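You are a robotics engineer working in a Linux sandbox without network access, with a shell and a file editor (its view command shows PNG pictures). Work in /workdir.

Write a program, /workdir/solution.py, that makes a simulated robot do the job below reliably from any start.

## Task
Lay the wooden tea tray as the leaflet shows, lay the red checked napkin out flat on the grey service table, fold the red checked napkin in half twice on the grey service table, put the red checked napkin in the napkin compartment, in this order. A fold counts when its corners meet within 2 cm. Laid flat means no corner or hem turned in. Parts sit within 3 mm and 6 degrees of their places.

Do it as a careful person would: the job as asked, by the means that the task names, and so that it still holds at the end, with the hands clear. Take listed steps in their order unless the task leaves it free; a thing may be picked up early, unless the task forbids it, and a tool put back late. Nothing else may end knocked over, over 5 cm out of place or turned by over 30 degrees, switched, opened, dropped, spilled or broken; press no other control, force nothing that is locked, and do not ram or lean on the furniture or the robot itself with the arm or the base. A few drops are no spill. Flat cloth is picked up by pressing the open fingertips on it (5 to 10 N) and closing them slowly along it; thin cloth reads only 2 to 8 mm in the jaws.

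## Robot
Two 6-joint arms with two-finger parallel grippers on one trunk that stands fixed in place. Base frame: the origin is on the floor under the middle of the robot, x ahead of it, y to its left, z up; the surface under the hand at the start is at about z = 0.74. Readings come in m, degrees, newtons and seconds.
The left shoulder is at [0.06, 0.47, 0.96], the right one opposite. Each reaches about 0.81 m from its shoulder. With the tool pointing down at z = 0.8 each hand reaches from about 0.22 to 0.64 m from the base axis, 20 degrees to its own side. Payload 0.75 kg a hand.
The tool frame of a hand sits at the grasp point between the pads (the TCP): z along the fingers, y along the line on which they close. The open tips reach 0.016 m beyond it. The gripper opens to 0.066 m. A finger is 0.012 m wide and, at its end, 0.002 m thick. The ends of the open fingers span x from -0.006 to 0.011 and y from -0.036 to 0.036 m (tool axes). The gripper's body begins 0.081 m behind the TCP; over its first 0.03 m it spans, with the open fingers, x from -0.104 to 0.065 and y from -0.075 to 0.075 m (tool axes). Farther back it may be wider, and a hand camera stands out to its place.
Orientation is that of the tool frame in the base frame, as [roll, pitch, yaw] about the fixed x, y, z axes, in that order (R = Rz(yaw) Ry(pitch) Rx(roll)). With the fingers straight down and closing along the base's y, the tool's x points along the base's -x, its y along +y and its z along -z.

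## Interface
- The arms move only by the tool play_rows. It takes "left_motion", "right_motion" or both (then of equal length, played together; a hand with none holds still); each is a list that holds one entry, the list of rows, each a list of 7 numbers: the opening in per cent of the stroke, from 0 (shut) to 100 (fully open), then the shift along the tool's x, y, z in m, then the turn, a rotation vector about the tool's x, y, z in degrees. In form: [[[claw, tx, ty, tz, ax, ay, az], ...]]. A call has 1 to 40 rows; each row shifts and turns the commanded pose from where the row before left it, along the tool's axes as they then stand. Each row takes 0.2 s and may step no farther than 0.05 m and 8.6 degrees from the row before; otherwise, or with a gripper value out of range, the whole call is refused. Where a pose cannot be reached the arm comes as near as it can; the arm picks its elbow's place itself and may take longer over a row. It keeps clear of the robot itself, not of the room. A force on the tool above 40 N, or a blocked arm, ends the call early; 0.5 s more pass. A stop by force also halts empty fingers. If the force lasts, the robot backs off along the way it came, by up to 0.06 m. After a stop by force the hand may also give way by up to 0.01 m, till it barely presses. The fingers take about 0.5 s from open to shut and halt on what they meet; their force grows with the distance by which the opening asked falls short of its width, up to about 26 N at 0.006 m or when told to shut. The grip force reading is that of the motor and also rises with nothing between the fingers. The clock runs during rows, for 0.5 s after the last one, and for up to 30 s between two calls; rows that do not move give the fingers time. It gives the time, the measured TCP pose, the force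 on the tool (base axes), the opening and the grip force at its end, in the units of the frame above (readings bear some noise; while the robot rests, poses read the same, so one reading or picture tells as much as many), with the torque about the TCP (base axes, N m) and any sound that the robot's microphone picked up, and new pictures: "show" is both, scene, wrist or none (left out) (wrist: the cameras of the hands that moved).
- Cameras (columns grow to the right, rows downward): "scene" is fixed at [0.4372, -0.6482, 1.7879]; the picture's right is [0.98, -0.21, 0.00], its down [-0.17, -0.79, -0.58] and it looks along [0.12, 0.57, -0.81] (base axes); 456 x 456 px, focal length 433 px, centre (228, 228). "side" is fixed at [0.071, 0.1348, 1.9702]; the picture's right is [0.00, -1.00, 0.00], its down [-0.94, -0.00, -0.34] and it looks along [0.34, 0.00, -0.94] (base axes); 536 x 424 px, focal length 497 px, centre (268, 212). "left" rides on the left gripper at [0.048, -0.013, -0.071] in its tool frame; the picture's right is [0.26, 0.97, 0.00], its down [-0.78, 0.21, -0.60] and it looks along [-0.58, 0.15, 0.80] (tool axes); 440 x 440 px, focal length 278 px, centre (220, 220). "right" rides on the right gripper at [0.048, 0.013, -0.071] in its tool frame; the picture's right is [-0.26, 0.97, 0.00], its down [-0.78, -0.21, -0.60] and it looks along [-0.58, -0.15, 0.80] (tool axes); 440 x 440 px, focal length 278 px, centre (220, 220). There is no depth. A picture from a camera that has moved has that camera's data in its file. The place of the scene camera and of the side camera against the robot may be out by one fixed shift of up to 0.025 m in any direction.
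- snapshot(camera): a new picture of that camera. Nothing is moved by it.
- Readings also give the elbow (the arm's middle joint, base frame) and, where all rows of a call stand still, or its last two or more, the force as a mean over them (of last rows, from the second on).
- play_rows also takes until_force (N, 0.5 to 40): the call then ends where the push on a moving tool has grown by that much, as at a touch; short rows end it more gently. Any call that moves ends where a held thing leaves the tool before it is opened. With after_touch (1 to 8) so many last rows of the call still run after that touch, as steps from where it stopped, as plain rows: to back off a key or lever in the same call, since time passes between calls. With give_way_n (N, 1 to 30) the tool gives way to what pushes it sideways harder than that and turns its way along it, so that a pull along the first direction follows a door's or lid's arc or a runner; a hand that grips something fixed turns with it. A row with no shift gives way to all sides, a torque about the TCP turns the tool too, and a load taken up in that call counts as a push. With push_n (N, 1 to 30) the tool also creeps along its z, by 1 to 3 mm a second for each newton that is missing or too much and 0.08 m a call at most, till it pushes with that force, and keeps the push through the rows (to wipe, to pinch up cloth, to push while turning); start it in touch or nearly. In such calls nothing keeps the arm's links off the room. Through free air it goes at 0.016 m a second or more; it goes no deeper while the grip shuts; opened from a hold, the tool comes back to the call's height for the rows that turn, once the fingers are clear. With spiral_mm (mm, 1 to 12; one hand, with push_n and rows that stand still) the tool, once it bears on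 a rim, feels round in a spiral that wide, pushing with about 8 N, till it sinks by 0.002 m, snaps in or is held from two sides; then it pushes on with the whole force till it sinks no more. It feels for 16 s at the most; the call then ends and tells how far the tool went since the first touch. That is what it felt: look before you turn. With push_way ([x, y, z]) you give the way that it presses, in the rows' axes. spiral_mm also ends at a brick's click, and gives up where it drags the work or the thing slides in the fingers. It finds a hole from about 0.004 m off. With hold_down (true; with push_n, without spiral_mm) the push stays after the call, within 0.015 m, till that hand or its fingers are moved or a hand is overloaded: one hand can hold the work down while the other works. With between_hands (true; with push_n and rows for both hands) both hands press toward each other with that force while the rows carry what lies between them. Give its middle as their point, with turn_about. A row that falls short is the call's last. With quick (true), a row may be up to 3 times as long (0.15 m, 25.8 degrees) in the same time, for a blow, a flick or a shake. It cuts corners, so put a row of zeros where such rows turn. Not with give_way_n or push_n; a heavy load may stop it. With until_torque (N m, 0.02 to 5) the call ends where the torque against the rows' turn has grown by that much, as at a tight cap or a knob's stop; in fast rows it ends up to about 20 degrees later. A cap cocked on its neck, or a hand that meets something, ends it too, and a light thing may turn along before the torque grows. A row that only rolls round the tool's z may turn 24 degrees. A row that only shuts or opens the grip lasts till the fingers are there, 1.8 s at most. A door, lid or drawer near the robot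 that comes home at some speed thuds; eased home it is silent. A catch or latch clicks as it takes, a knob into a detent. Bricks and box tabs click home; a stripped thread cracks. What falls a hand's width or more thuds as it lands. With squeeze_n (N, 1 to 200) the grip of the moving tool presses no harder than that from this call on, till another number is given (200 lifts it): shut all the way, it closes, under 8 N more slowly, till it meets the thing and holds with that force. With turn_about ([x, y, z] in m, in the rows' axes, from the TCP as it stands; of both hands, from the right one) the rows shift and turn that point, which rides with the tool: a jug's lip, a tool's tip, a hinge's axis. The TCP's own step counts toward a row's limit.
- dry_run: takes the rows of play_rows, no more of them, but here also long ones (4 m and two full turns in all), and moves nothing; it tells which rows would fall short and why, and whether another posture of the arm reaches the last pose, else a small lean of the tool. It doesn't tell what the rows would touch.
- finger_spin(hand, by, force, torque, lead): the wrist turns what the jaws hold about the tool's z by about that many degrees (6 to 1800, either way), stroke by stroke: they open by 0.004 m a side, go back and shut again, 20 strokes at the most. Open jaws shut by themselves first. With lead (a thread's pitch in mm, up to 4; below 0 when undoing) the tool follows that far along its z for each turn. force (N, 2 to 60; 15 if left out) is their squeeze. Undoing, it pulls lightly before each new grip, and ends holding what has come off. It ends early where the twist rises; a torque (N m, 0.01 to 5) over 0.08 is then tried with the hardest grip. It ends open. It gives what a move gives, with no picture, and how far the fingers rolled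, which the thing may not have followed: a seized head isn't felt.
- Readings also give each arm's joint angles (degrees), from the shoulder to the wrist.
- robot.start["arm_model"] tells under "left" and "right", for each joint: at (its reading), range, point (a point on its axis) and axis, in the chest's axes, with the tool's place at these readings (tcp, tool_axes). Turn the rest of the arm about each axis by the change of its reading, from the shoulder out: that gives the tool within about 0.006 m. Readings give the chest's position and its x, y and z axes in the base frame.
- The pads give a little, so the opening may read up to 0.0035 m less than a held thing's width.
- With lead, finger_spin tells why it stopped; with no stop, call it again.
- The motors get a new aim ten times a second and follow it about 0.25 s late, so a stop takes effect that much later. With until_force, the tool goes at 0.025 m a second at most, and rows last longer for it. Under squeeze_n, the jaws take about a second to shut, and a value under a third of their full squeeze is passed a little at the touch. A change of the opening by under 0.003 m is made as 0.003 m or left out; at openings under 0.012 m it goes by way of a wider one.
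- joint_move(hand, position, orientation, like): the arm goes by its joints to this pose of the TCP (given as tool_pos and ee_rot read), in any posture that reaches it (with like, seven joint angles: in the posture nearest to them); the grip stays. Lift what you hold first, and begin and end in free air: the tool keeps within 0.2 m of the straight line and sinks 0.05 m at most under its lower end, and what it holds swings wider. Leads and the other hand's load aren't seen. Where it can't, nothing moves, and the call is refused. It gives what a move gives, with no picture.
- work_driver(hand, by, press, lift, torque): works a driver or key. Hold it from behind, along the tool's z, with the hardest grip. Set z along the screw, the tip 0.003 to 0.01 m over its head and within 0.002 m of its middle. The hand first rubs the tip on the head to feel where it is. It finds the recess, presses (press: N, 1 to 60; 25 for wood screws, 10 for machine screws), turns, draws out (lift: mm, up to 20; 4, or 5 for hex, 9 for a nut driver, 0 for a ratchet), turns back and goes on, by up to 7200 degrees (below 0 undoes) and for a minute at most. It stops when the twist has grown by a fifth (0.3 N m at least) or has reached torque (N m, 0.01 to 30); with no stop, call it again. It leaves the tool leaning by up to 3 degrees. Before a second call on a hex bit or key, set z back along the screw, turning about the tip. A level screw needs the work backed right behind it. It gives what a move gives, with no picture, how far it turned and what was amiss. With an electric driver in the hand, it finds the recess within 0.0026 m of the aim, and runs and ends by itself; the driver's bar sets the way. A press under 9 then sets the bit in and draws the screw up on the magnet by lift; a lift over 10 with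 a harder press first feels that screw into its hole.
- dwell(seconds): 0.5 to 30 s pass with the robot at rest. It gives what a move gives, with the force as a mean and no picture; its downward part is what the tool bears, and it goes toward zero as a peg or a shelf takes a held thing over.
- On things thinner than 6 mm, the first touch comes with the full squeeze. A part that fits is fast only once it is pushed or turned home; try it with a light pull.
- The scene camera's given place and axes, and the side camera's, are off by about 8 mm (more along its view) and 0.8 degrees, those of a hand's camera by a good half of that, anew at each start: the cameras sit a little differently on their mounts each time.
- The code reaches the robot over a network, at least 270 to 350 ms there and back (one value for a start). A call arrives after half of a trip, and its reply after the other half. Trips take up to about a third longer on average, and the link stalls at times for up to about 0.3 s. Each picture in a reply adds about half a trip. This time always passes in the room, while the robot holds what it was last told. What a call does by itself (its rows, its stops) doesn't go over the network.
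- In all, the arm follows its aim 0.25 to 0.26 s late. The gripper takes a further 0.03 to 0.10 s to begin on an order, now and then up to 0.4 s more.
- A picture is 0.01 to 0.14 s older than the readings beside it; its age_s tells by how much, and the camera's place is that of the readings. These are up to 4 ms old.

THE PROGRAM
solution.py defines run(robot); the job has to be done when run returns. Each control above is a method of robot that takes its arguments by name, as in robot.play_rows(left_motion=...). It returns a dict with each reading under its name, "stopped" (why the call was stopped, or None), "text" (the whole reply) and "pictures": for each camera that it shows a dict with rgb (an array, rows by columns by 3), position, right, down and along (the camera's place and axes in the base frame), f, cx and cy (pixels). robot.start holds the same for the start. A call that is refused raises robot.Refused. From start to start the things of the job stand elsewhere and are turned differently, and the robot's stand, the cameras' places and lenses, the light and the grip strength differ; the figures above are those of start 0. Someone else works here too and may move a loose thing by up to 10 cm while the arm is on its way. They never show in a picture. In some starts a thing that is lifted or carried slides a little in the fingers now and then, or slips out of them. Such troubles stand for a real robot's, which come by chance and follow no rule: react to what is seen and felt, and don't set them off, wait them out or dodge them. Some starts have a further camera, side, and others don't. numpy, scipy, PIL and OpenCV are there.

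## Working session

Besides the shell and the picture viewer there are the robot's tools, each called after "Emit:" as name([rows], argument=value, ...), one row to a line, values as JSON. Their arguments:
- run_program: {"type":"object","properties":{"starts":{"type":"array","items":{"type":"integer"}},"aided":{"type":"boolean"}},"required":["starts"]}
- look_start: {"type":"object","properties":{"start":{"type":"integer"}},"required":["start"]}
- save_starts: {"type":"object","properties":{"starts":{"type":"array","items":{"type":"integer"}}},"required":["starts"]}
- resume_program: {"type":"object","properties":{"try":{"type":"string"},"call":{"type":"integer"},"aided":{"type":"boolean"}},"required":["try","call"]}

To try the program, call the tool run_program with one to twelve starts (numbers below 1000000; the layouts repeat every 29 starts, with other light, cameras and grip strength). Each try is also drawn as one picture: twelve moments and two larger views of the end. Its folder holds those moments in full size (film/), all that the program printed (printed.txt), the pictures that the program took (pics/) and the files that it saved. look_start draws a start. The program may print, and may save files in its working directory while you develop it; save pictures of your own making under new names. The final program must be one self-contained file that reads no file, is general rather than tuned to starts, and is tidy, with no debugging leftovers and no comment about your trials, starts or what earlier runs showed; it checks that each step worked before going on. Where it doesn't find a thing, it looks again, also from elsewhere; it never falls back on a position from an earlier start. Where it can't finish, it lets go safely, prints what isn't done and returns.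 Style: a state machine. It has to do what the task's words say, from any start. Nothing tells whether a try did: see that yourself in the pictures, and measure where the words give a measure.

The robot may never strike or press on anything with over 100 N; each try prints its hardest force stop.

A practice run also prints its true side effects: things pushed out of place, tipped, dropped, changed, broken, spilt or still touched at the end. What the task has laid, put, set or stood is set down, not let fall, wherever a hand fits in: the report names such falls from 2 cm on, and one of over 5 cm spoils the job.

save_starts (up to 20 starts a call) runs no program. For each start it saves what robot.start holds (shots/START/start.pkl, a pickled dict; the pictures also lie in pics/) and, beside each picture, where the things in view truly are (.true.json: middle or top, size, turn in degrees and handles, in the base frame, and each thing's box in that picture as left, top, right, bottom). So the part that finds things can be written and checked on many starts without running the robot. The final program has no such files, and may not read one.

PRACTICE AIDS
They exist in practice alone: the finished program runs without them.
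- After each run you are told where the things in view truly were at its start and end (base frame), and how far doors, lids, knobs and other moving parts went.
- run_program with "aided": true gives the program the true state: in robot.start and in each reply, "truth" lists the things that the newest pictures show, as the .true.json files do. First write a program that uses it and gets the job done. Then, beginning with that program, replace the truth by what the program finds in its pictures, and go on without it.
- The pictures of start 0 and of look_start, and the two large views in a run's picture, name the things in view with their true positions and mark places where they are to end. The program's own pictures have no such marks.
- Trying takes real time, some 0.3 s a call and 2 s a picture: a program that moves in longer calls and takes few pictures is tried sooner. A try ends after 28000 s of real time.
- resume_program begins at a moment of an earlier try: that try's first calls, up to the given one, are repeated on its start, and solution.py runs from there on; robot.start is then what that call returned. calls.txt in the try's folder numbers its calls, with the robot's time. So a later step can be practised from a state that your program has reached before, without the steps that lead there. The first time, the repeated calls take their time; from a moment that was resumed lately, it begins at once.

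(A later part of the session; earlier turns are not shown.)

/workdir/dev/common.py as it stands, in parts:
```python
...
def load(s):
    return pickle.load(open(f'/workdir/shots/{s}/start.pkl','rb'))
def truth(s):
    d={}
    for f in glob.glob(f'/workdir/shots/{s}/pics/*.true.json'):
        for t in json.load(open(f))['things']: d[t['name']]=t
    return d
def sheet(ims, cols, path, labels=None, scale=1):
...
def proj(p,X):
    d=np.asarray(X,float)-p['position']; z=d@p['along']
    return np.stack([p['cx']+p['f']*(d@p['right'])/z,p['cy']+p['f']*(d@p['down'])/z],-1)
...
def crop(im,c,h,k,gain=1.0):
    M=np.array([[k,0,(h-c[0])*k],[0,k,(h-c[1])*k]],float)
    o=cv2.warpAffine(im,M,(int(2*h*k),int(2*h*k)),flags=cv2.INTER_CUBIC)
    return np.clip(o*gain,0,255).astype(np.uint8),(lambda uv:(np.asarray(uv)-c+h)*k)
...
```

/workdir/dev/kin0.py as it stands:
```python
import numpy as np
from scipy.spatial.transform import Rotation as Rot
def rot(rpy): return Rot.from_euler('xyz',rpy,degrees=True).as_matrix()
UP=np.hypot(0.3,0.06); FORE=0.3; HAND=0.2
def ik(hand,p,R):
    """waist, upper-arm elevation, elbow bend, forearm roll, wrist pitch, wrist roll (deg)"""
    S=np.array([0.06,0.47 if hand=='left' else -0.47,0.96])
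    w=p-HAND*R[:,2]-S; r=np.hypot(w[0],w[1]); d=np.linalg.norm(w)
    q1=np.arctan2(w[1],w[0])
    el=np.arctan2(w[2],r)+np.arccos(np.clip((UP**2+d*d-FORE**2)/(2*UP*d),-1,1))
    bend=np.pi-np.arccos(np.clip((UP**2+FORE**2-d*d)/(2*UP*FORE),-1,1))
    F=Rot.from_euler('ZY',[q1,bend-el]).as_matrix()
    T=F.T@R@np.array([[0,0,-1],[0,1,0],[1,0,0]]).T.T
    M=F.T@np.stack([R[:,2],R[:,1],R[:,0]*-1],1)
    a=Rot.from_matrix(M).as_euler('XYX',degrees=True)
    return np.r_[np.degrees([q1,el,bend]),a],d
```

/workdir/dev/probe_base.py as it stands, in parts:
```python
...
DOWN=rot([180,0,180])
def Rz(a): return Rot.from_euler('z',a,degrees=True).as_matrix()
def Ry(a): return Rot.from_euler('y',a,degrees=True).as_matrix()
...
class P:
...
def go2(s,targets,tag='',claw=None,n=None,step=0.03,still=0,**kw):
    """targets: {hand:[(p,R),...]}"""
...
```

Emit:
run_program(starts=[1,3,21], aided=true)

```text
start 1: the program ran to its end; ended at 41 s after 17 calls; force stops 0; side effects: none; picture: runs/004_start1/film.png
truly, at the start (base frame, m): small steel teapot middle [0.582, 0.383, 0.78], turned -118.0 degrees; tea infuser middle [0.389, 0.274, 0.764], turned -2.0 degrees; teapot lid middle [0.504, 0.215, 0.755], turned 153.0 degrees; clay cup middle [0.332, 0.457, 0.771], turned 33.0 degrees; red checked napkin middle [0.413, 0.005, 0.74], its own corners [[0.242, 0.167, 0.741], [0.253, -0.156, 0.741], [0.576, -0.151, 0.741], [0.564, 0.172, 0.741]], 100% lying open; grey service table top [0.57, 0.04, 0.74], turned -90.0 degrees; napkin compartment top [0.369, -0.305, 0.746], turned -90.0 degrees; wooden tea tray middle [0.438, -0.305, 0.753], turned -90.0 degrees
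truly, at the end (base frame, m): small steel teapot middle [0.582, 0.383, 0.78], turned -118.0 degrees; tea infuser middle [0.389, 0.274, 0.764], turned -2.0 degrees; teapot lid middle [0.504, 0.215, 0.755], turned 153.0 degrees; clay cup middle [0.332, 0.457, 0.771], turned 33.0 degrees; red checked napkin middle [0.465, -0.026, 0.744], its own corners [[0.3, -0.012, 0.741], [0.545, -0.145, 0.746], [0.579, -0.159, 0.741], [0.522, 0.159, 0.741]], 59% lying open; grey service table top [0.57, 0.04, 0.74], turned -90.0 degrees; napkin compartment top [0.369, -0.305, 0.746], turned -90.0 degrees; wooden tea tray middle [0.438, -0.305, 0.753], turned -90.0 degrees; tea tray leaflet middle [0.753, -0.142, 0.873], turned -94.0 degrees
ws 3 t 20.1 real 5.8 cmd [ 0.2737 -0.1199  0.7593] err [ 0.2  0.4 -0.1] [ 0.  -0.1  0.1] F [-2.6, -3.3, 11.7] w 0.0389 0.0 None
   nap [[0.243, 0.159, 0.741], [0.255, -0.155, 0.741], [0.576, -0.151, 0.741], [0.562, 0.173, 0.741]] 0.747 1.0
pinch right rows 12 t 24.5 real 16.0 cmd [ 0.2737 -0.1199  0.7593] err [0.3 0.6 0. ] [0. 0. 0.] F [-0.4, -1.3, 2.6] w 0.0036 0.3 stopped in row 9 (right hand): the held thing left the tool; the commanded pose is now the measured one
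   TEXT ['stopped in row 9 (right hand): the held thing left the tool; the commanded pose is now the measured one']
   nap [[0.23, 0.147, 0.741], [0.255, -0.144, 0.741], [0.57, -0.156, 0.741], [0.55, 0.167, 0.741]] 0.754 1.0
lift right rows 3 t 26.1 real 7.0 cmd [ 0.272  -0.1257  0.775 ] err [-0.8 -0.2 -7.2] [-0.4  0.2 -0.1] F [1.8, 1.0, -3.1] w 0.0015 32.7 None
   nap [[0.223, 0.139, 0.741], [0.249, -0.146, 0.742], [0.566, -0.159, 0.741], [0.542, 0.164, 0.741]] 0.755 0.99
arc left rows 11 t 30.2 real 13.8 cmd [0.404  0.1395 0.882 ] err [ -4.6   5.6 -13.5] [0.9 0.9 0.4] F [-1.7, 2.5, 0.7] w 0.0 26.1 None
arc right rows 11 t 30.2 real 13.8 cmd [ 0.4135 -0.1235  0.882 ] err [-4.2 -1.   0. ] [ 0.5  0.3 -0.2] F [-2.9, -3.6, -0.5] w 0.0015 32.8 None
   nap [[0.235, 0.041, 0.741], [0.392, -0.132, 0.847], [0.576, -0.158, 0.741], [0.523, 0.161, 0.741]] 0.867 0.75
arc left rows 11 t 34.3 real 12.8 cmd [0.545  0.1417 0.772 ] err [ -1.9   4.1 -10.1] [0.6 0.6 0.3] F [1.5, -1.0, 1.5] w 0.0 25.2 None
arc right rows 11 t 34.3 real 12.8 cmd [ 0.555  -0.1213  0.772 ] err [-2.7  3.2  0.4] [0.2 0.9 0.1] F [-2.6, -2.5, 1.0] w 0.0015 32.9 None
   nap [[0.299, -0.011, 0.741], [0.54, -0.138, 0.743], [0.579, -0.159, 0.741], [0.523, 0.159, 0.741]] 0.774 0.58
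open left rows 4 t 37.5 real 8.9 cmd [0.545  0.1417 0.772 ] err [ -3.5   1.9 -12. ] [ 0.7  0.6 -0.1] F [-1.0, 0.3, 2.8] w 0.0328 0.0 None
open right rows 4 t 37.5 real 8.9 cmd [ 0.555  -0.1213  0.772 ] err [-0.9  2.9  0.2] [0.4 0.6 0.1] F [-1.3, -0.9, 0.5] w 0.0332 0.0 None
   nap [[0.3, -0.012, 0.741], [0.545, -0.143, 0.748], [0.579, -0.159, 0.741], [0.523, 0.159, 0.741]] 0.773 0.59
up left rows 5 t 39.9 real 8.6 cmd [0.485  0.1408 0.9   ] err [ -1.7   2.5 -23.7] [1.5 1.2 0.1] F [3.5, -4.0, -1.5] w 0.0329 0.1 None
up right rows 5 t 39.9 real 8.6 cmd [ 0.495  -0.1223  0.9   ] err [  2.1  -0.4 -11.7] [-0.5  0.8  0.1] F [3.3, 4.1, -0.8] w 0.0332 0.1 None
   nap [[0.3, -0.012, 0.741], [0.545, -0.145, 0.746], [0.579, -0.159, 0.741], [0.522, 0.159, 0.741]] 0.773 0.59

start 3: the program ran to its end; ended at 44 s after 17 calls; force stops 0; side effects: none; picture: runs/004_start3/film.png
truly, at the start (base frame, m): small steel teapot middle [0.762, 0.454, 0.78], turned 132.0 degrees; tea infuser middle [0.436, 0.349, 0.764], turned -46.0 degrees; teapot lid middle [0.539, 0.218, 0.755], turned -156.0 degrees; clay cup middle [0.579, 0.334, 0.771], turned -178.0 degrees; red checked napkin middle [0.46, 0.023, 0.74], its own corners [[0.298, 0.195, 0.741], [0.291, -0.128, 0.741], [0.613, -0.142, 0.741], [0.621, 0.181, 0.741]], 100% lying open; grey service table top [0.62, 0.04, 0.74], turned -90.0 degrees; napkin compartment top [0.419, -0.305, 0.746], turned -90.0 degrees; wooden tea tray middle [0.488, -0.305, 0.753], turned -90.0 degrees
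truly, at the end (base frame, m): small steel teapot middle [0.762, 0.454, 0.78], turned 132.0 degrees; tea infuser middle [0.436, 0.349, 0.764], turned -46.0 degrees; teapot lid middle [0.539, 0.218, 0.755], turned -156.0 degrees; clay cup middle [0.579, 0.334, 0.771], turned -178.0 degrees; red checked napkin middle [0.532, 0.055, 0.743], its own corners [[0.582, 0.188, 0.745], [0.379, 0.06, 0.741], [0.585, -0.129, 0.741], [0.617, 0.192, 0.741]], 55% lying open; grey service table top [0.62, 0.04, 0.74], turned -90.0 degrees; napkin compartment top [0.419, -0.305, 0.746], turned -90.0 degrees; wooden tea tray middle [0.488, -0.305, 0.753], turned -90.0 degrees; tea tray leaflet middle [0.837, -0.204, 0.873], turned -85.0 degrees
asked; the commanded pose now lies on the row's line, as far along as the tool got"]
   nap [[0.292, 0.182, 0.741], [0.275, -0.1, 0.741], [0.596, -0.129, 0.741], [0.612, 0.194, 0.741]] 0.761 1.0
press right rows 3 t 19.6 real 5.0 cmd [ 0.317  -0.0943  0.7569] err [ 0.2  0.3 -0.1] [ 0.2 -0.1  0. ] F [-0.6, -1.6, 9.1] w 0.0396 0.0 None
   nap [[0.292, 0.181, 0.741], [0.275, -0.1, 0.741], [0.596, -0.129, 0.741], [0.612, 0.194, 0.741]] 0.761 1.0
pinch right rows 12 t 23.4 real 14.0 cmd [ 0.317  -0.0943  0.7569] err [ 0.1  3.4 -0.4] [ 0.8 -0.2  0.2] F [0.6, 1.4, 10.1] w 0.0 25.7 None
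   nap [[0.29, 0.18, 0.741], [0.276, -0.105, 0.741], [0.596, -0.129, 0.741], [0.61, 0.194, 0.741]] 0.761 0.99
lift right rows 3 t 24.9 real 6.9 cmd [ 0.3116 -0.0989  0.775 ] err [ -2.8  -5.1 -15.4] [-1.4  0.8  0.1] F [2.7, 3.2, -2.8] w 0.0 26.2 None
   nap [[0.291, 0.18, 0.741], [0.273, -0.102, 0.741], [0.595, -0.129, 0.741], [0.61, 0.194, 0.741]] 0.761 0.99
arc left rows 11 t 28.8 real 12.6 cmd [0.4588 0.158  0.882 ] err [ -3.6   1.2 -14.2] [0.5 1.  0.2] F [-3.5, 4.0, -0.9] w 0.0018 32.9 None
arc right rows 11 t 28.8 real 12.6 cmd [ 0.4527 -0.105   0.882 ] err [-3.8 -4.2 -8.1] [-0.7  0.8 -0.1] F [-3.4, -3.5, -0.2] w 0.0 25.4 None
   nap [[0.437, 0.168, 0.834], [0.311, 0.011, 0.741], [0.586, -0.129, 0.741], [0.614, 0.193, 0.741]] 0.867 0.7
arc left rows 11 t 32.8 real 13.7 cmd [0.6004 0.1519 0.772 ] err [-2.4 -0.5 -8.8] [ 0.5  0.8 -0.2] F [-4.4, 2.8, 5.2] w 0.0018 33.3 None
arc right rows 11 t 32.8 real 13.7 cmd [ 0.5937 -0.1111  0.772 ] err [-3.9 -3.8 -7.9] [-0.8  1.3 -0.3] F [-2.1, -1.6, 1.3] w 0.0 25.4 None
   nap [[0.583, 0.169, 0.741], [0.379, 0.06, 0.741], [0.587, -0.129, 0.741], [0.618, 0.191, 0.741]] 0.766 0.54
open left rows 4 t 40.9 real 26.1 cmd [0.6004 0.1519 0.772 ] err [-1.7 -0.5 -8.5] [ 0.5  0.6 -0.2] F [-2.2, 2.9, 0.6] w 0.0332 0.0 None
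open right rows 4 t 40.9 real 26.1 cmd [ 0.5937 -0.1111  0.772 ] err [ -4.1  -4.7 -11.6] [-0.9  1.1 -0.3] F [-4.7, -5.2, 1.4] w 0.0324 0.0 None
   nap [[0.584, 0.185, 0.743], [0.379, 0.061, 0.741], [0.586, -0.128, 0.741], [0.619, 0.191, 0.741]] 0.764 0.54
up left rows 5 t 43.2 real 8.3 cmd [0.5404 0.1545 0.9   ] err [  0.9   0.7 -27. ] [1.1 1.3 0.2] F [5.5, -3.2, -1.0] w 0.0332 0.1 None
up right rows 5 t 43.2 real 8.3 cmd [ 0.5337 -0.1085  0.9   ] err [ -0.7  -3.6 -22.8] [-1.6  1.5 -0. ] F [4.9, 5.8, -0.6] w 0.0324 0.1 None
   nap [[0.582, 0.188, 0.745], [0.379, 0.06, 0.741], [0.585, -0.129, 0.741], [0.617, 0.192, 0.741]] 0.763 0.55

start 21: the program ran to its end; ended at 39 s after 17 calls; force stops 0; side effects: none; picture: runs/004_start21/film.png
truly, at the start (base frame, m): small steel teapot middle [0.552, 0.508, 0.78], turned -7.0 degrees; tea infuser middle [0.471, 0.34, 0.764], turned 47.0 degrees; teapot lid middle [0.632, 0.29, 0.755], turned 68.0 degrees; clay cup middle [0.289, 0.48, 0.771], turned 123.0 degrees; red checked napkin middle [0.453, 0.127, 0.74], its own corners [[0.279, 0.287, 0.741], [0.294, -0.035, 0.741], [0.617, -0.027, 0.741], [0.602, 0.296, 0.741]], 100% lying open; grey service table top [0.57, 0.09, 0.74], turned -90.0 degrees; napkin compartment top [0.369, -0.255, 0.746], turned -90.0 degrees; wooden tea tray middle [0.438, -0.255, 0.753], turned -90.0 degrees
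truly, at the end (base frame, m): small steel teapot middle [0.552, 0.508, 0.78], turned -7.0 degrees; tea infuser middle [0.471, 0.34, 0.764], turned 47.0 degrees; teapot lid middle [0.632, 0.29, 0.755], turned 68.0 degrees; clay cup middle [0.289, 0.48, 0.771], turned 123.0 degrees; red checked napkin middle [0.489, 0.134, 0.746], its own corners [[0.41, 0.281, 0.741], [0.455, -0.018, 0.757], [0.578, -0.03, 0.741], [0.583, 0.293, 0.741]], 51% lying open; grey service table top [0.57, 0.09, 0.74], turned -90.0 degrees; napkin compartment top [0.369, -0.255, 0.746], turned -90.0 degrees; wooden tea tray middle [0.438, -0.255, 0.753], turned -90.0 degrees; tea tray leaflet middle [0.768, 0.002, 0.873], turned -86.0 degrees
.3] [ 0.5 -0.4  0. ] F [0.4, 1.9, 1.6] w 0.0284 0.3 stopped in row 3 (right hand): the held thing left the tool; the commanded pose is now the measured one
   TEXT ['stopped in row 3 (right hand): the held thing left the tool; the commanded pose is now the measured one']
   nap [[0.271, 0.272, 0.741], [0.277, -0.009, 0.741], [0.596, -0.017, 0.741], [0.592, 0.306, 0.741]] 0.765 0.98
lift right rows 3 t 26.8 real 11.3 cmd [ 0.3126 -0.0045  0.775 ] err [-6.5  6.  -4.8] [0.7 0.1 0.1] F [2.6, 10.9, -2.6] w 0.0019 20.9 None
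   nap [[0.269, 0.267, 0.741], [0.279, -0.004, 0.755], [0.579, -0.029, 0.741], [0.584, 0.294, 0.741]] 0.771 0.94
arc left rows 11 t 30.7 real 11.2 cmd [0.4419 0.2615 0.882 ] err [ -7.3  -6.2 -10.4] [ 0.2  0.9 -0.4] F [-2.8, -0.6, -0.3] w 0.0022 16.1 None
arc right rows 11 t 30.7 real 11.2 cmd [ 0.4541 -0.001   0.882 ] err [-8.9  7.2  2.1] [0.8 0.3 0.4] F [-3.1, -3.5, -0.5] w 0.0019 20.3 None
   nap [[0.415, 0.262, 0.837], [0.424, -0.002, 0.864], [0.578, -0.03, 0.741], [0.583, 0.293, 0.741]] 0.883 0.52
arc left rows 11 t 32.9 real 5.7 cmd [0.5834 0.2655 0.772 ] err [-113.9  -10.1   95.7] [ 0.2 11.7 -0.5] F [-4.2, -1.1, 0.2] w 0.0022 16.7 None
arc right rows 11 t 32.9 real 5.7 cmd [0.5956 0.0024 0.772 ] err [-128.5    3.7  110.6] [ 1.1 11.8  0.8] F [-1.4, 0.3, 0.1] w 0.0019 20.8 None
   TEXT ['right hand out of reach, approached as far as the arm can: row 2 (row 2: the arm is stretched; short by 0.016 m and 1.0 degrees)']
   nap [[0.451, 0.262, 0.832], [0.446, -0.001, 0.862], [0.578, -0.03, 0.741], [0.583, 0.293, 0.741]] 0.881 0.46
open left rows 4 t 36.0 real 7.7 cmd [0.5834 0.2655 0.772 ] err [-108.4   -1.2   94.6] [ 0.5 11.5  0.5] F [-1.9, 1.0, 0.3] w 0.0332 0.0 None
open right rows 4 t 36.0 real 7.7 cmd [0.5956 0.0024 0.772 ] err [-120.9   -5.4  107.8] [ 0.1 11.7 -0.1] F [-1.7, -0.9, 0.2] w 0.0329 0.0 None
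   nap [[0.41, 0.281, 0.741], [0.455, -0.018, 0.757], [0.578, -0.03, 0.741], [0.583, 0.293, 0.741]] 0.782 0.51
up left rows 5 t 37.7 real 3.4 cmd [0.5234 0.2638 0.9   ] err [-62.8   2.2  11.9] [ 1.1 12.5  0.7] F [-0.2, 0.8, -2.8] w 0.0332 0.0 None
up right rows 5 t 37.7 real 3.4 cmd [5.356e-01 7.000e-04 9.000e-01] err [-70.2  -5.  -10.5] [-1.  12.7 -0.1] F [0.3, 0.5, -2.5] w 0.0329 0.1 None
   TEXT ['right hand out of reach, approached as far as the arm can: row 2 (row 2: the arm is stretched; short by 0.029 m and 0.0 degrees)']
   nap [[0.41, 0.281, 0.741], [0.455, -0.018, 0.757], [0.578, -0.03, 0.741], [0.583, 0.293, 0.741]] 0.782 0.51
```

```bash
cd /workdir; ls runs; cat runs/*_start1/printed.txt
```

```text
003_start0
004_start1
004_start21
004_start3
above left rows 15 t 3.7 real 6.4 cmd [0.263  0.1373 0.79  ] err [4.5 0.4 3.2] [-0.4 -0.5  0.2] F [0.3, -0.6, 1.2] w 0.04 0.0 None
above right rows 15 t 3.7 real 6.4 cmd [ 0.272  -0.1257  0.79  ] err [0.4 2.9 6. ] [ 0.8 -0.4 -0.2] F [-0.4, 0.6, 1.4] w 0.04 0.1 None
   nap [[0.242, 0.167, 0.741], [0.253, -0.156, 0.741], [0.576, -0.151, 0.741], [0.564, 0.172, 0.741]] 0.742 1.0
touch left rows 10 t 7.1 real 7.2 cmd [0.263  0.1373 0.74  ] err [ 4.4  1.  17.9] [ 0.1 -0.6  0.4] F [-0.8, 0.7, 1.1] w 0.0399 0.1 stopped in row 10 (left hand): the force on the tool changed by as much as was asked; the commanded pose now lies on the row's line, as far along as the tool got
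   TEXT ["stopped in row 10 (left hand): the force on the tool changed by as much as was asked; the commanded pose now lies on the row's line, as far along as the tool got"]
   nap [[0.241, 0.168, 0.74], [0.253, -0.156, 0.741], [0.576, -0.151, 0.741], [0.565, 0.172, 0.741]] 0.741 1.0
press left rows 3 t 8.7 real 5.1 cmd [0.2674 0.1383 0.7579] err [ 0.9 -1.7 -0.1] [-0.5 -0.2 -0. ] F [-3.4, 4.4, 16.3] w 0.0405 1.3 None
   nap [[0.242, 0.166, 0.74], [0.253, -0.156, 0.741], [0.576, -0.151, 0.741], [0.564, 0.172, 0.741]] 0.741 1.0
pinch left rows 12 t 13.4 real 18.5 cmd [0.2674 0.1383 0.7579] err [ 1.1 -2.2 -0.5] [-0.4 -0.2 -0.6] F [-0.8, 1.5, 7.6] w 0.0 26.0 None
   nap [[0.245, 0.145, 0.74], [0.253, -0.155, 0.741], [0.576, -0.151, 0.741], [0.561, 0.173, 0.741]] 0.754 1.0
lift left rows 3 t 15.1 real 6.6 cmd [0.263  0.1373 0.775 ] err [ -1.5   4.4 -11.3] [1.1 0.5 0.1] F [1.4, -2.7, -2.5] w 0.0 26.0 None
   nap [[0.243, 0.159, 0.741], [0.253, -0.156, 0.741], [0.576, -0.151, 0.741], [0.562, 0.173, 0.741]] 0.748 1.0
touch right rows 10 t 18.4 real 7.0 cmd [ 0.272  -0.1257  0.74  ] err [ 1.7  5.8 19.3] [ 1.5 -0.7 -0.1] F [-0.4, 0.0, 2.2] w 0.04 0.3 stopped in row 10 (right hand): the force on the tool changed by as much as was asked; the commanded pose now lies on the row's line, as far along as the tool got
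   TEXT ["stopped in row 10 (right hand): the force on the tool changed by as much as was asked; the commanded pose now lies on the row's line, as far along as the tool got"]
   nap [[0.243, 0.159, 0.741], [0.254, -0.155, 0.741], [0.576, -0.151, 0.741], [0.562, 0.173, 0.741]] 0.747 1.0
press right rows 3 t 20.1 real 5.8 cmd [ 0.2737 -0.1199  0.7593] err [ 0.2  0.4 -0.1] [ 0.  -0.1  0.1] F [-2.6, -3.3, 11.7] w 0.0389 0.0 None
   nap [[0.243, 0.159, 0.741], [0.255, -0.155, 0.741], [0.576, -0.151, 0.741], [0.562, 0.173, 0.741]] 0.747 1.0
pinch right rows 12 t 24.5 real 16.0 cmd [ 0.2737 -0.1199  0.7593] err [0.3 0.6 0. ] [0. 0. 0.] F [-0.4, -1.3, 2.6] w 0.0036 0.3 stopped in row 9 (right hand): the held thing left the tool; the commanded pose is now the measured one
   TEXT ['stopped in row 9 (right hand): the held thing left the tool; the commanded pose is now the measured one']
   nap [[0.23, 0.147, 0.741], [0.255, -0.144, 0.741], [0.57, -0.156, 0.741], [0.55, 0.167, 0.741]] 0.754 1.0
lift right rows 3 t 26.1 real 7.0 cmd [ 0.272  -0.1257  0.775 ] err [-0.8 -0.2 -7.2] [-0.4  0.2 -0.1] F [1.8, 1.0, -3.1] w 0.0015 32.7 None
   nap [[0.223, 0.139, 0.741], [0.249, -0.146, 0.742], [0.566, -0.159, 0.741], [0.542, 0.164, 0.741]] 0.755 0.99
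arc left rows 11 t 30.2 real 13.8 cmd [0.404  0.1395 0.882 ] err [ -4.6   5.6 -13.5] [0.9 0.9 0.4] F [-1.7, 2.5, 0.7] w 0.0 26.1 None
arc right rows 11 t 30.2 real 13.8 cmd [ 0.4135 -0.1235  0.882 ] err [-4.2 -1.   0. ] [ 0.5  0.3 -0.2] F [-2.9, -3.6, -0.5] w 0.0015 32.8 None
   nap [[0.235, 0.041, 0.741], [0.392, -0.132, 0.847], [0.576, -0.158, 0.741], [0.523, 0.161, 0.741]] 0.867 0.75
arc left rows 11 t 34.3 real 12.8 cmd [0.545  0.1417 0.772 ] err [ -1.9   4.1 -10.1] [0.6 0.6 0.3] F [1.5, -1.0, 1.5] w 0.0 25.2 None
arc right rows 11 t 34.3 real 12.8 cmd [ 0.555  -0.1213  0.772 ] err [-2.7  3.2  0.4] [0.2 0.9 0.1] F [-2.6, -2.5, 1.0] w 0.0015 32.9 None
   nap [[0.299, -0.011, 0.741], [0.54, -0.138, 0.743], [0.579, -0.159, 0.741], [0.523, 0.159, 0.741]] 0.774 0.58
open left rows 4 t 37.5 real 8.9 cmd [0.545  0.1417 0.772 ] err [ -3.5   1.9 -12. ] [ 0.7  0.6 -0.1] F [-1.0, 0.3, 2.8] w 0.0328 0.0 None
open right rows 4 t 37.5 real 8.9 cmd [ 0.555  -0.1213  0.772 ] err [-0.9  2.9  0.2] [0.4 0.6 0.1] F [-1.3, -0.9, 0.5] w 0.0332 0.0 None
   nap [[0.3, -0.012, 0.741], [0.545, -0.143, 0.748], [0.579, -0.159, 0.741], [0.523, 0.159, 0.741]] 0.773 0.59
up left rows 5 t 39.9 real 8.6 cmd [0.485  0.1408 0.9   ] err [ -1.7   2.5 -23.7] [1.5 1.2 0.1] F [3.5, -4.0, -1.5] w 0.0329 0.1 None
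up right rows 5 t 39.9 real 8.6 cmd [ 0.495  -0.1223  0.9   ] err [  2.1  -0.4 -11.7] [-0.5  0.8  0.1] F [3.3, 4.1, -0.8] w 0.0332 0.1 None
   nap [[0.3, -0.012, 0.741], [0.545, -0.145, 0.746], [0.579, -0.159, 0.741], [0.522, 0.159, 0.741]] 0.773 0.59
```

```bash
cd /workdir/dev; python3 -c "
from common import *
L=pickle.load(open('../runs/004_start1/log.pkl','rb'))
ims=[];lab=[];seen=set()
for i,(tag,r) in enumerate(L[1:],1):
    for c,p in r.get('pictures',{}).items():
        k=(r['time'],c)
        if c in('left','right') and k not in seen: seen.add(k); ims.append(p['rgb']); lab.append(f'{i} {tag} {c}')
print(len(ims))
sheet(ims,4,'../view/a.png',lab)
"
```

```text
16
```

View /workdir/view/a.png

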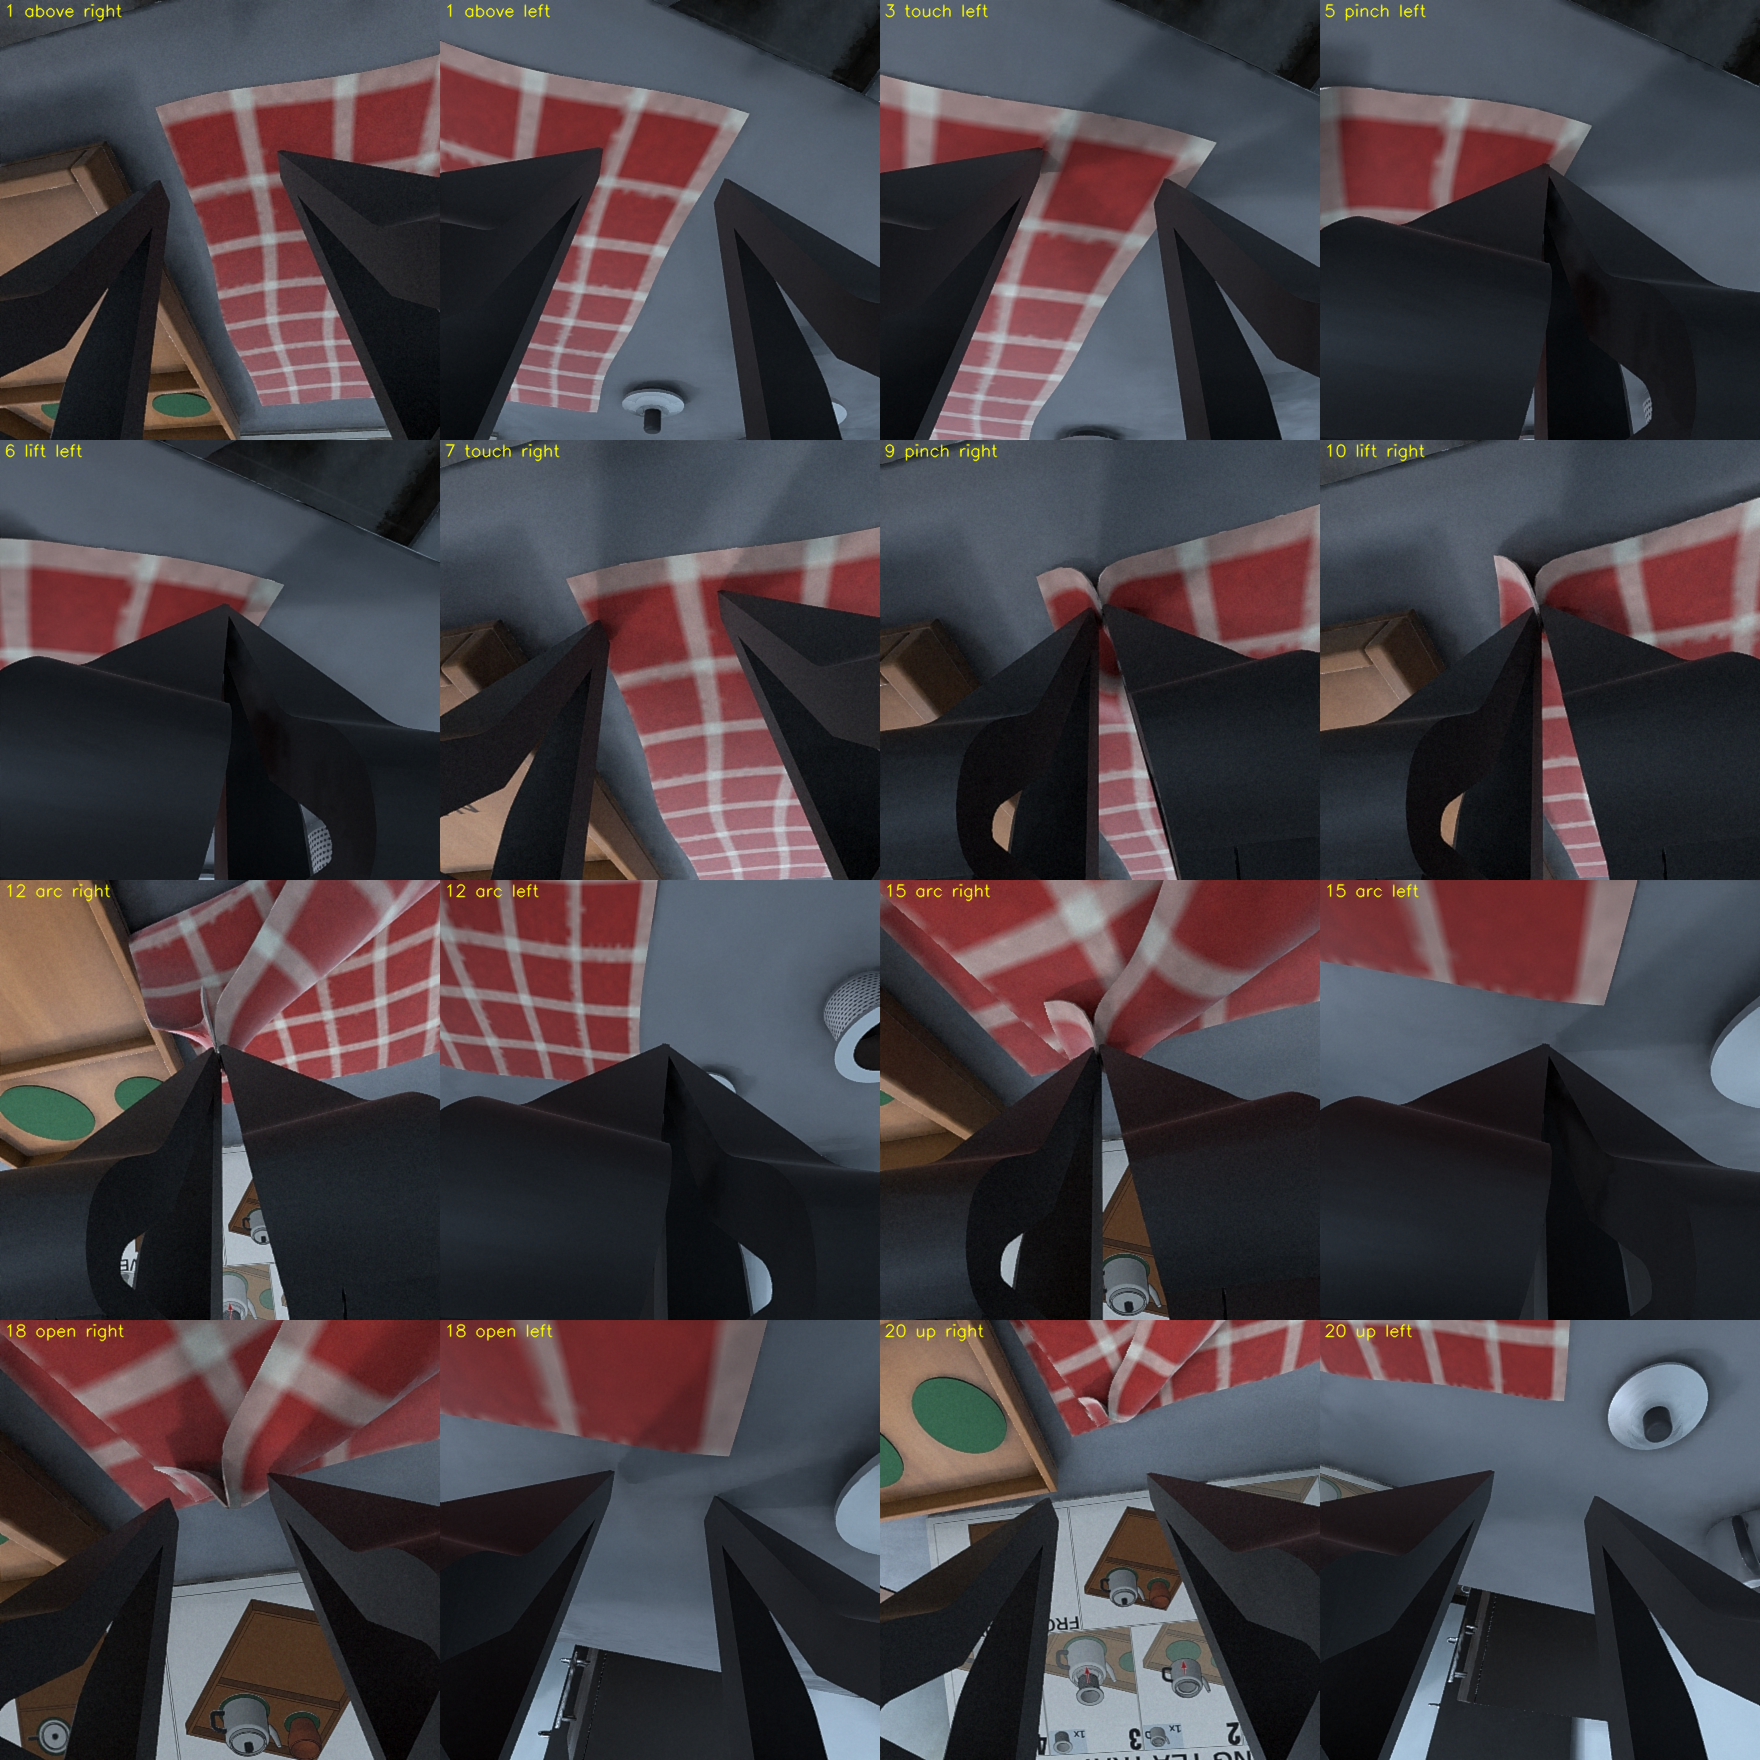

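View /workdir/runs/004_start1/film.png

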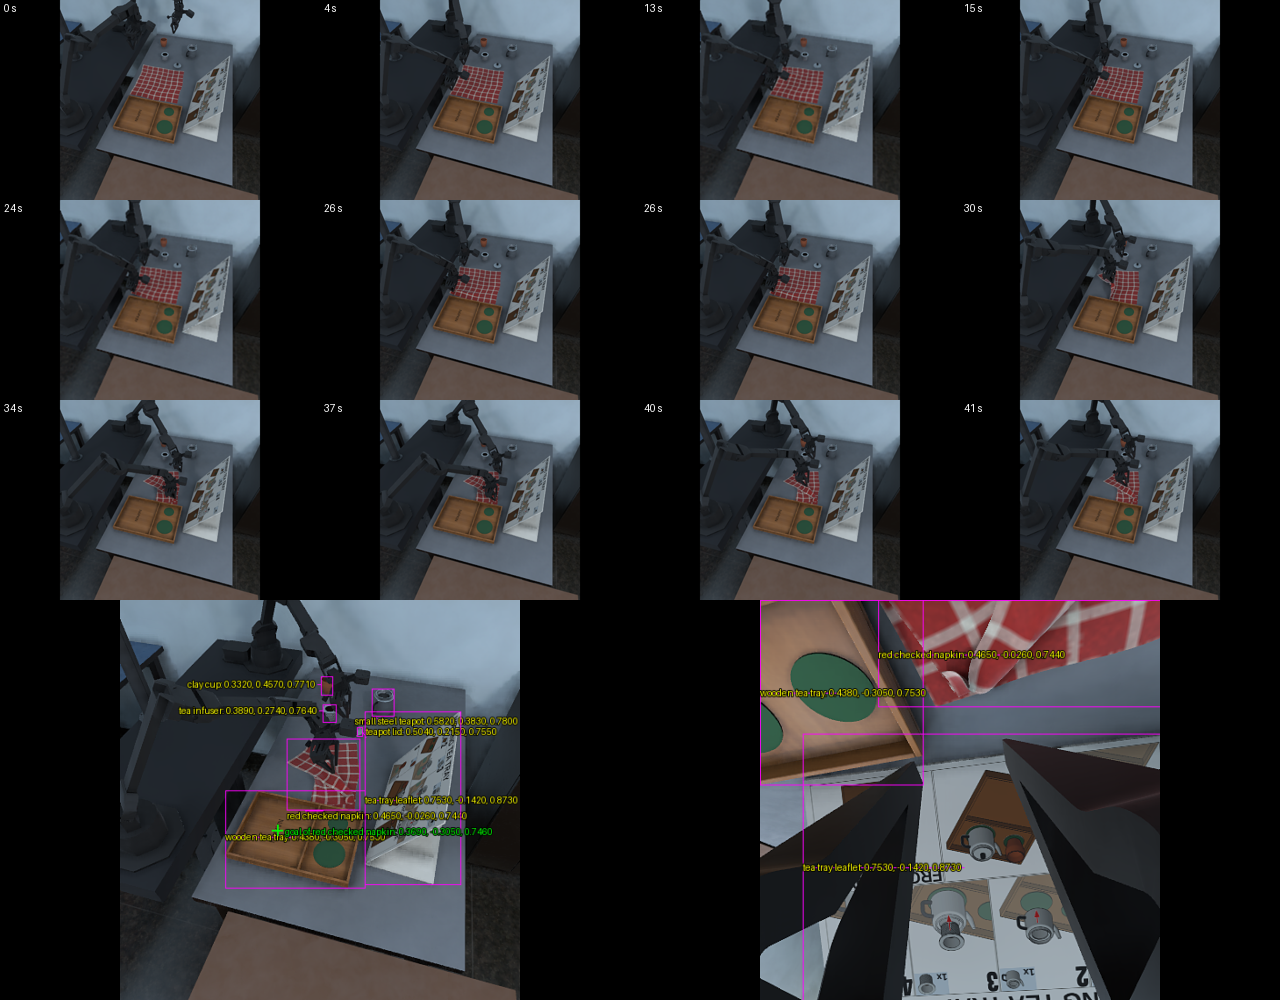

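```bash
cd /workdir/dev; cat >> common.py <<'E'
def ortho(p,x0,x1,y0,y1,z,res=0.001):
    """rows: x falling, columns: y falling (as the robot sees it)"""
    X,Y=np.meshgrid(np.arange(x1,x0,-res),np.arange(y1,y0,-res),indexing='ij')
    uv=proj(p,np.stack([X,Y,np.full_like(X,z)],-1)).astype(np.float32)
    return cv2.remap(p['rgb'],uv[...,0]-0.5,uv[...,1]-0.5,cv2.INTER_CUBIC)
E
python3 -c "
from common import *
L=pickle.load(open('../runs/003_start0/log.pkl','rb'))
ims=[]
for i in(5,6):
    p=L[i][1]['pictures']['right']
    im,_=crop(p['rgb'],np.array([220,220]),220,2.2,1.3); ims.append(im[:700])
sheet(ims,2,'../view/a.png')
"
```

```text
(no output)
```

View /workdir/view/a.png

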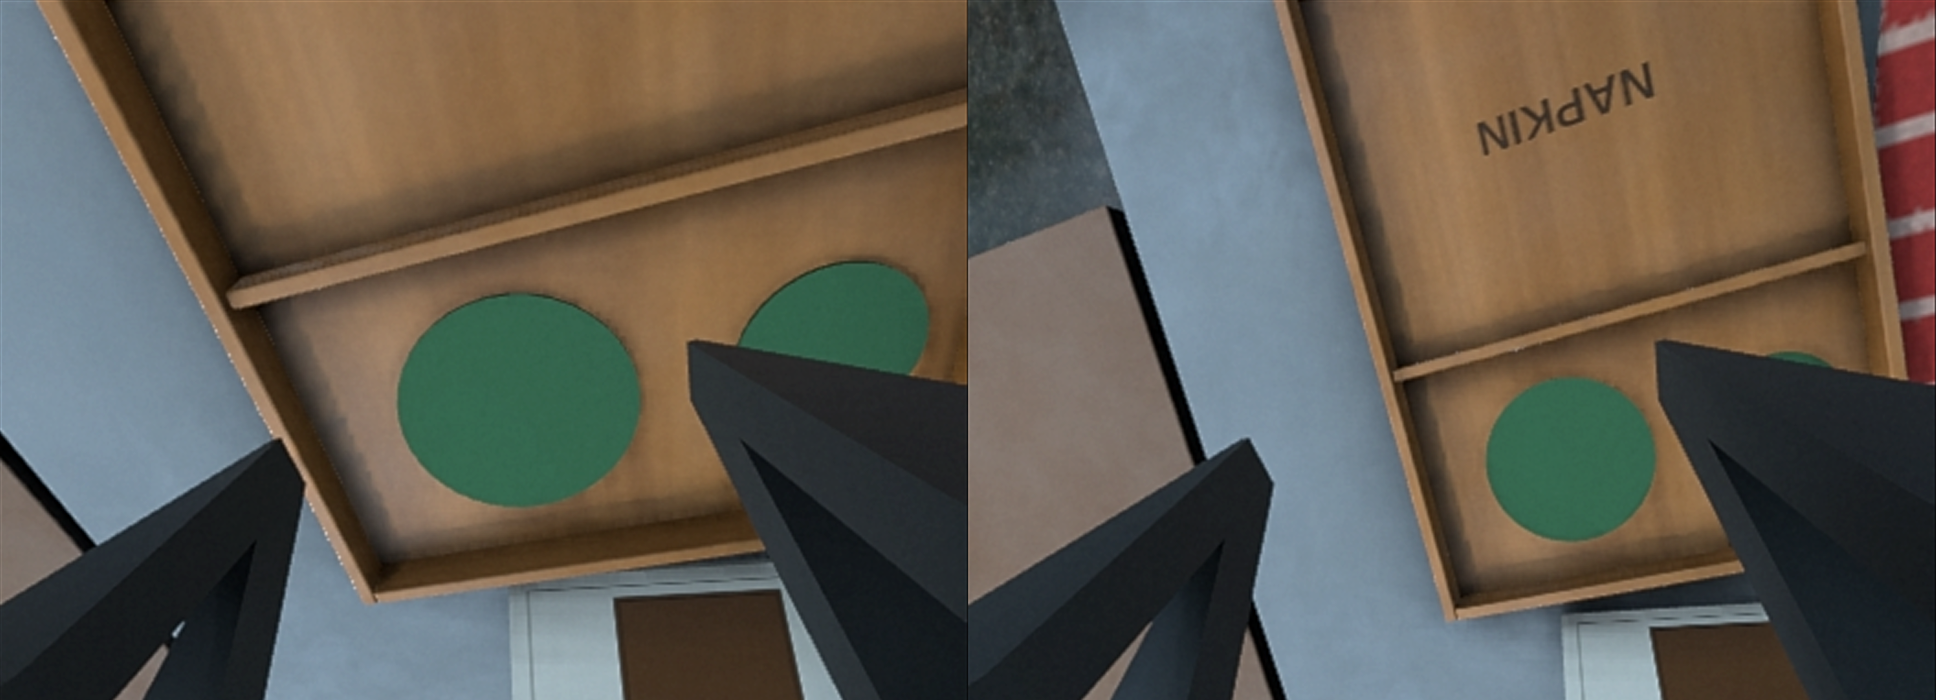

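```bash
mkdir -p /workdir/dev/src; cd /workdir/dev; cat > harness.py <<'E'
"""Development only: records every reply of the robot."""
import pickle, time, sys, traceback, numpy as np, cv2
class Rec:
    def __init__(s,robot):
        s._r=robot; s.start=robot.start; s.Refused=robot.Refused; s.log=[]; s.tag='start'; s.n=0; s.last=robot.start
        s._add('start',{},robot.start,0)
    def _add(s,name,kw,r,dt):
        e={k:v for k,v in r.items() if k!='pictures'}
        e['pictures']={c:dict({k:v for k,v in p.items() if k!='rgb'},png=cv2.imencode('.png',p['rgb'],[cv2.IMWRITE_PNG_COMPRESSION,1])[1]) for c,p in r.get('pictures',{}).items()}
        e.update(call=name,kw=kw,tag=s.tag,real=dt,n=s.n)
        if name=='snapshot':
            for k,v in s.last.items():
                if k not in e: e[k]=v
        else: s.last={k:v for k,v in r.items() if k not in('pictures','truth')}
        if 'truth' in r: s.truth={**getattr(s,'truth',{}),**{t['name']:t for t in r['truth']}}; s.fresh={t['name']:t for t in r['truth']}
        s.log.append(e)
    def note(s,**kw): s.log[-1].setdefault('notes',{}).update(kw)
    def __getattr__(s,name):
        f=getattr(s._r,name)
        def g(**kw):
            t=time.time(); r=f(**kw); s.n+=1; s._add(name,kw,r,time.time()-t); return r
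        return g
    def save(s): pickle.dump(s.log,open('log.pkl','wb'))
def wrap(fn):
    def run(robot):
        r=Rec(robot); out=sys.stdout; f=open('out.txt','w'); sys.stdout=f; t=time.time()
        try: fn(r)
        except Exception: traceback.print_exc(file=f); traceback.print_exc(file=out)
        finally:
            sys.stdout=out; f.close(); r.save()
            L=open('out.txt').read().strip().split('\n'); print(L[-1][:200],'| real %.0f'%(time.time()-t))
    return run
E
cat >> common.py <<'E'
def readlog(path):
    path=sorted(glob.glob(path if path.startswith('/') else '/workdir/runs/'+path))[-1]
    L=pickle.load(open(path+'/log.pkl','rb'))
    for e in L:
        for p in e['pictures'].values(): p['rgb']=cv2.imdecode(p.pop('png'),1)
    return L
np.set_printoptions(precision=4,suppress=True,linewidth=200)
E
cat > /workdir/solution.py <<'E'
import sys; sys.path.insert(0,'/workdir/dev')
from probe_base import *
from harness import wrap
from kin0 import ik
SH={'left':np.array([0.06,0.47]),'right':np.array([0.06,-0.47])}
def pose(h,p,yawrel,lean):
    d=np.array(p[:2])-SH[h]; a=np.degrees(np.arctan2(d[1],d[0])); d/=np.linalg.norm(d)
    return Rot.from_rotvec(np.array([d[1],-d[0],0])*lean,degrees=True).as_matrix()@Rz(a+yawrel)@DOWN
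def view(h,target,dist,yawrel,lean):
    for l in range(lean,60,3):
        R=pose(h,target,yawrel,l)
        p=np.array(target)+R@(-np.array([-0.50,0.15 if h=='left' else -0.15,0.85]))*dist
        q,d=ik(h,p,R)
        if d<0.57 and q[4]<115 and q[1]>22: break
    return p,R
def main(robot):
    p=P(robot); T=robot.truth; rng=np.random.default_rng(int(robot.start['left_tool_pos'][0]*1e4))
    def go(L,R,tag,**kw):
        robot.tag=tag
        t={}
        if L is not None: t['left']=[L]
        if R is not None: t['right']=[R]
        p.go2(t,tag,step=0.04,**kw); robot.note(cmd=dict(p.cmd))
    up=lambda pr,z:(np.array([pr[0][0],pr[0][1],max(z,pr[0][2])]),pr[1])
    go(([0.33,0.40,1.08],Ry(15)@DOWN),([0.30,-0.33,1.05],Ry(12)@DOWN),'survey',show='both')
    robot.snapshot(camera='side') if 'side' in robot.start['pictures'] else 0
    tray=np.array(T['wooden tea tray']['centre']) if 'wooden tea tray' in T else np.array([0.488,-0.305,0.753])
    go(([0.42,0.33,1.05],DOWN),(tray+[-0.05,0,0.22],DOWN),'survey',show='wrist')
    go(([0.42,0.52,1.05],DOWN),(tray+[-0.02,0.02,0.15],Rz(25)@DOWN),'survey',show='wrist')
    names=['small steel teapot','tea infuser','teapot lid','clay cup']
    for k,n in enumerate(names):
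        if n not in robot.truth: continue
        o=np.array(robot.truth[n]['centre']); o[2]=robot.truth[n]['foot_top_z'][1]
        for j,(dist,claw) in enumerate(((0.13,100),(0.055,100),(0.055,rng.choice([30,60])))):
            yl=rng.uniform(-50,50) if j<2 else rng.uniform(-100,100)
            tgt=tray+[0.09+rng.uniform(-.02,.0),rng.uniform(-0.04,0.05),0]
            Lp=view('left',o,dist,yl,0)
            if j==0: go(up(p.cmd['left'],0.92),None,'up')
            go(up(Lp,0.86),view('right',tgt,rng.uniform(0.10,0.2),rng.uniform(-60,40),int(rng.uniform(0,15))),n,claw=claw,show='wrist')
    go(up(p.cmd['left'],0.92),None,'up')
    a=np.array([0.45,0.35,0.88]); b=tray+[0.09,-0.03,0.09]
    RL,RR=pose('left',a,0,0),pose('right',b,0,8)
    go((a+[0,0,0.04],RL),(b+[0,0,0.04],RR),'pre',claw=100); go((a,RL),(b,RR),'pre')
    for ax in range(3):
        for sg in(1,-1):
            for i in range(6):
                d=np.eye(3)[ax]*sg*0.002; a=a+d; b=b+d
                go((a,RL),(b,RR),'step')
run=wrap(main)
E
```

```text
(no output)
```

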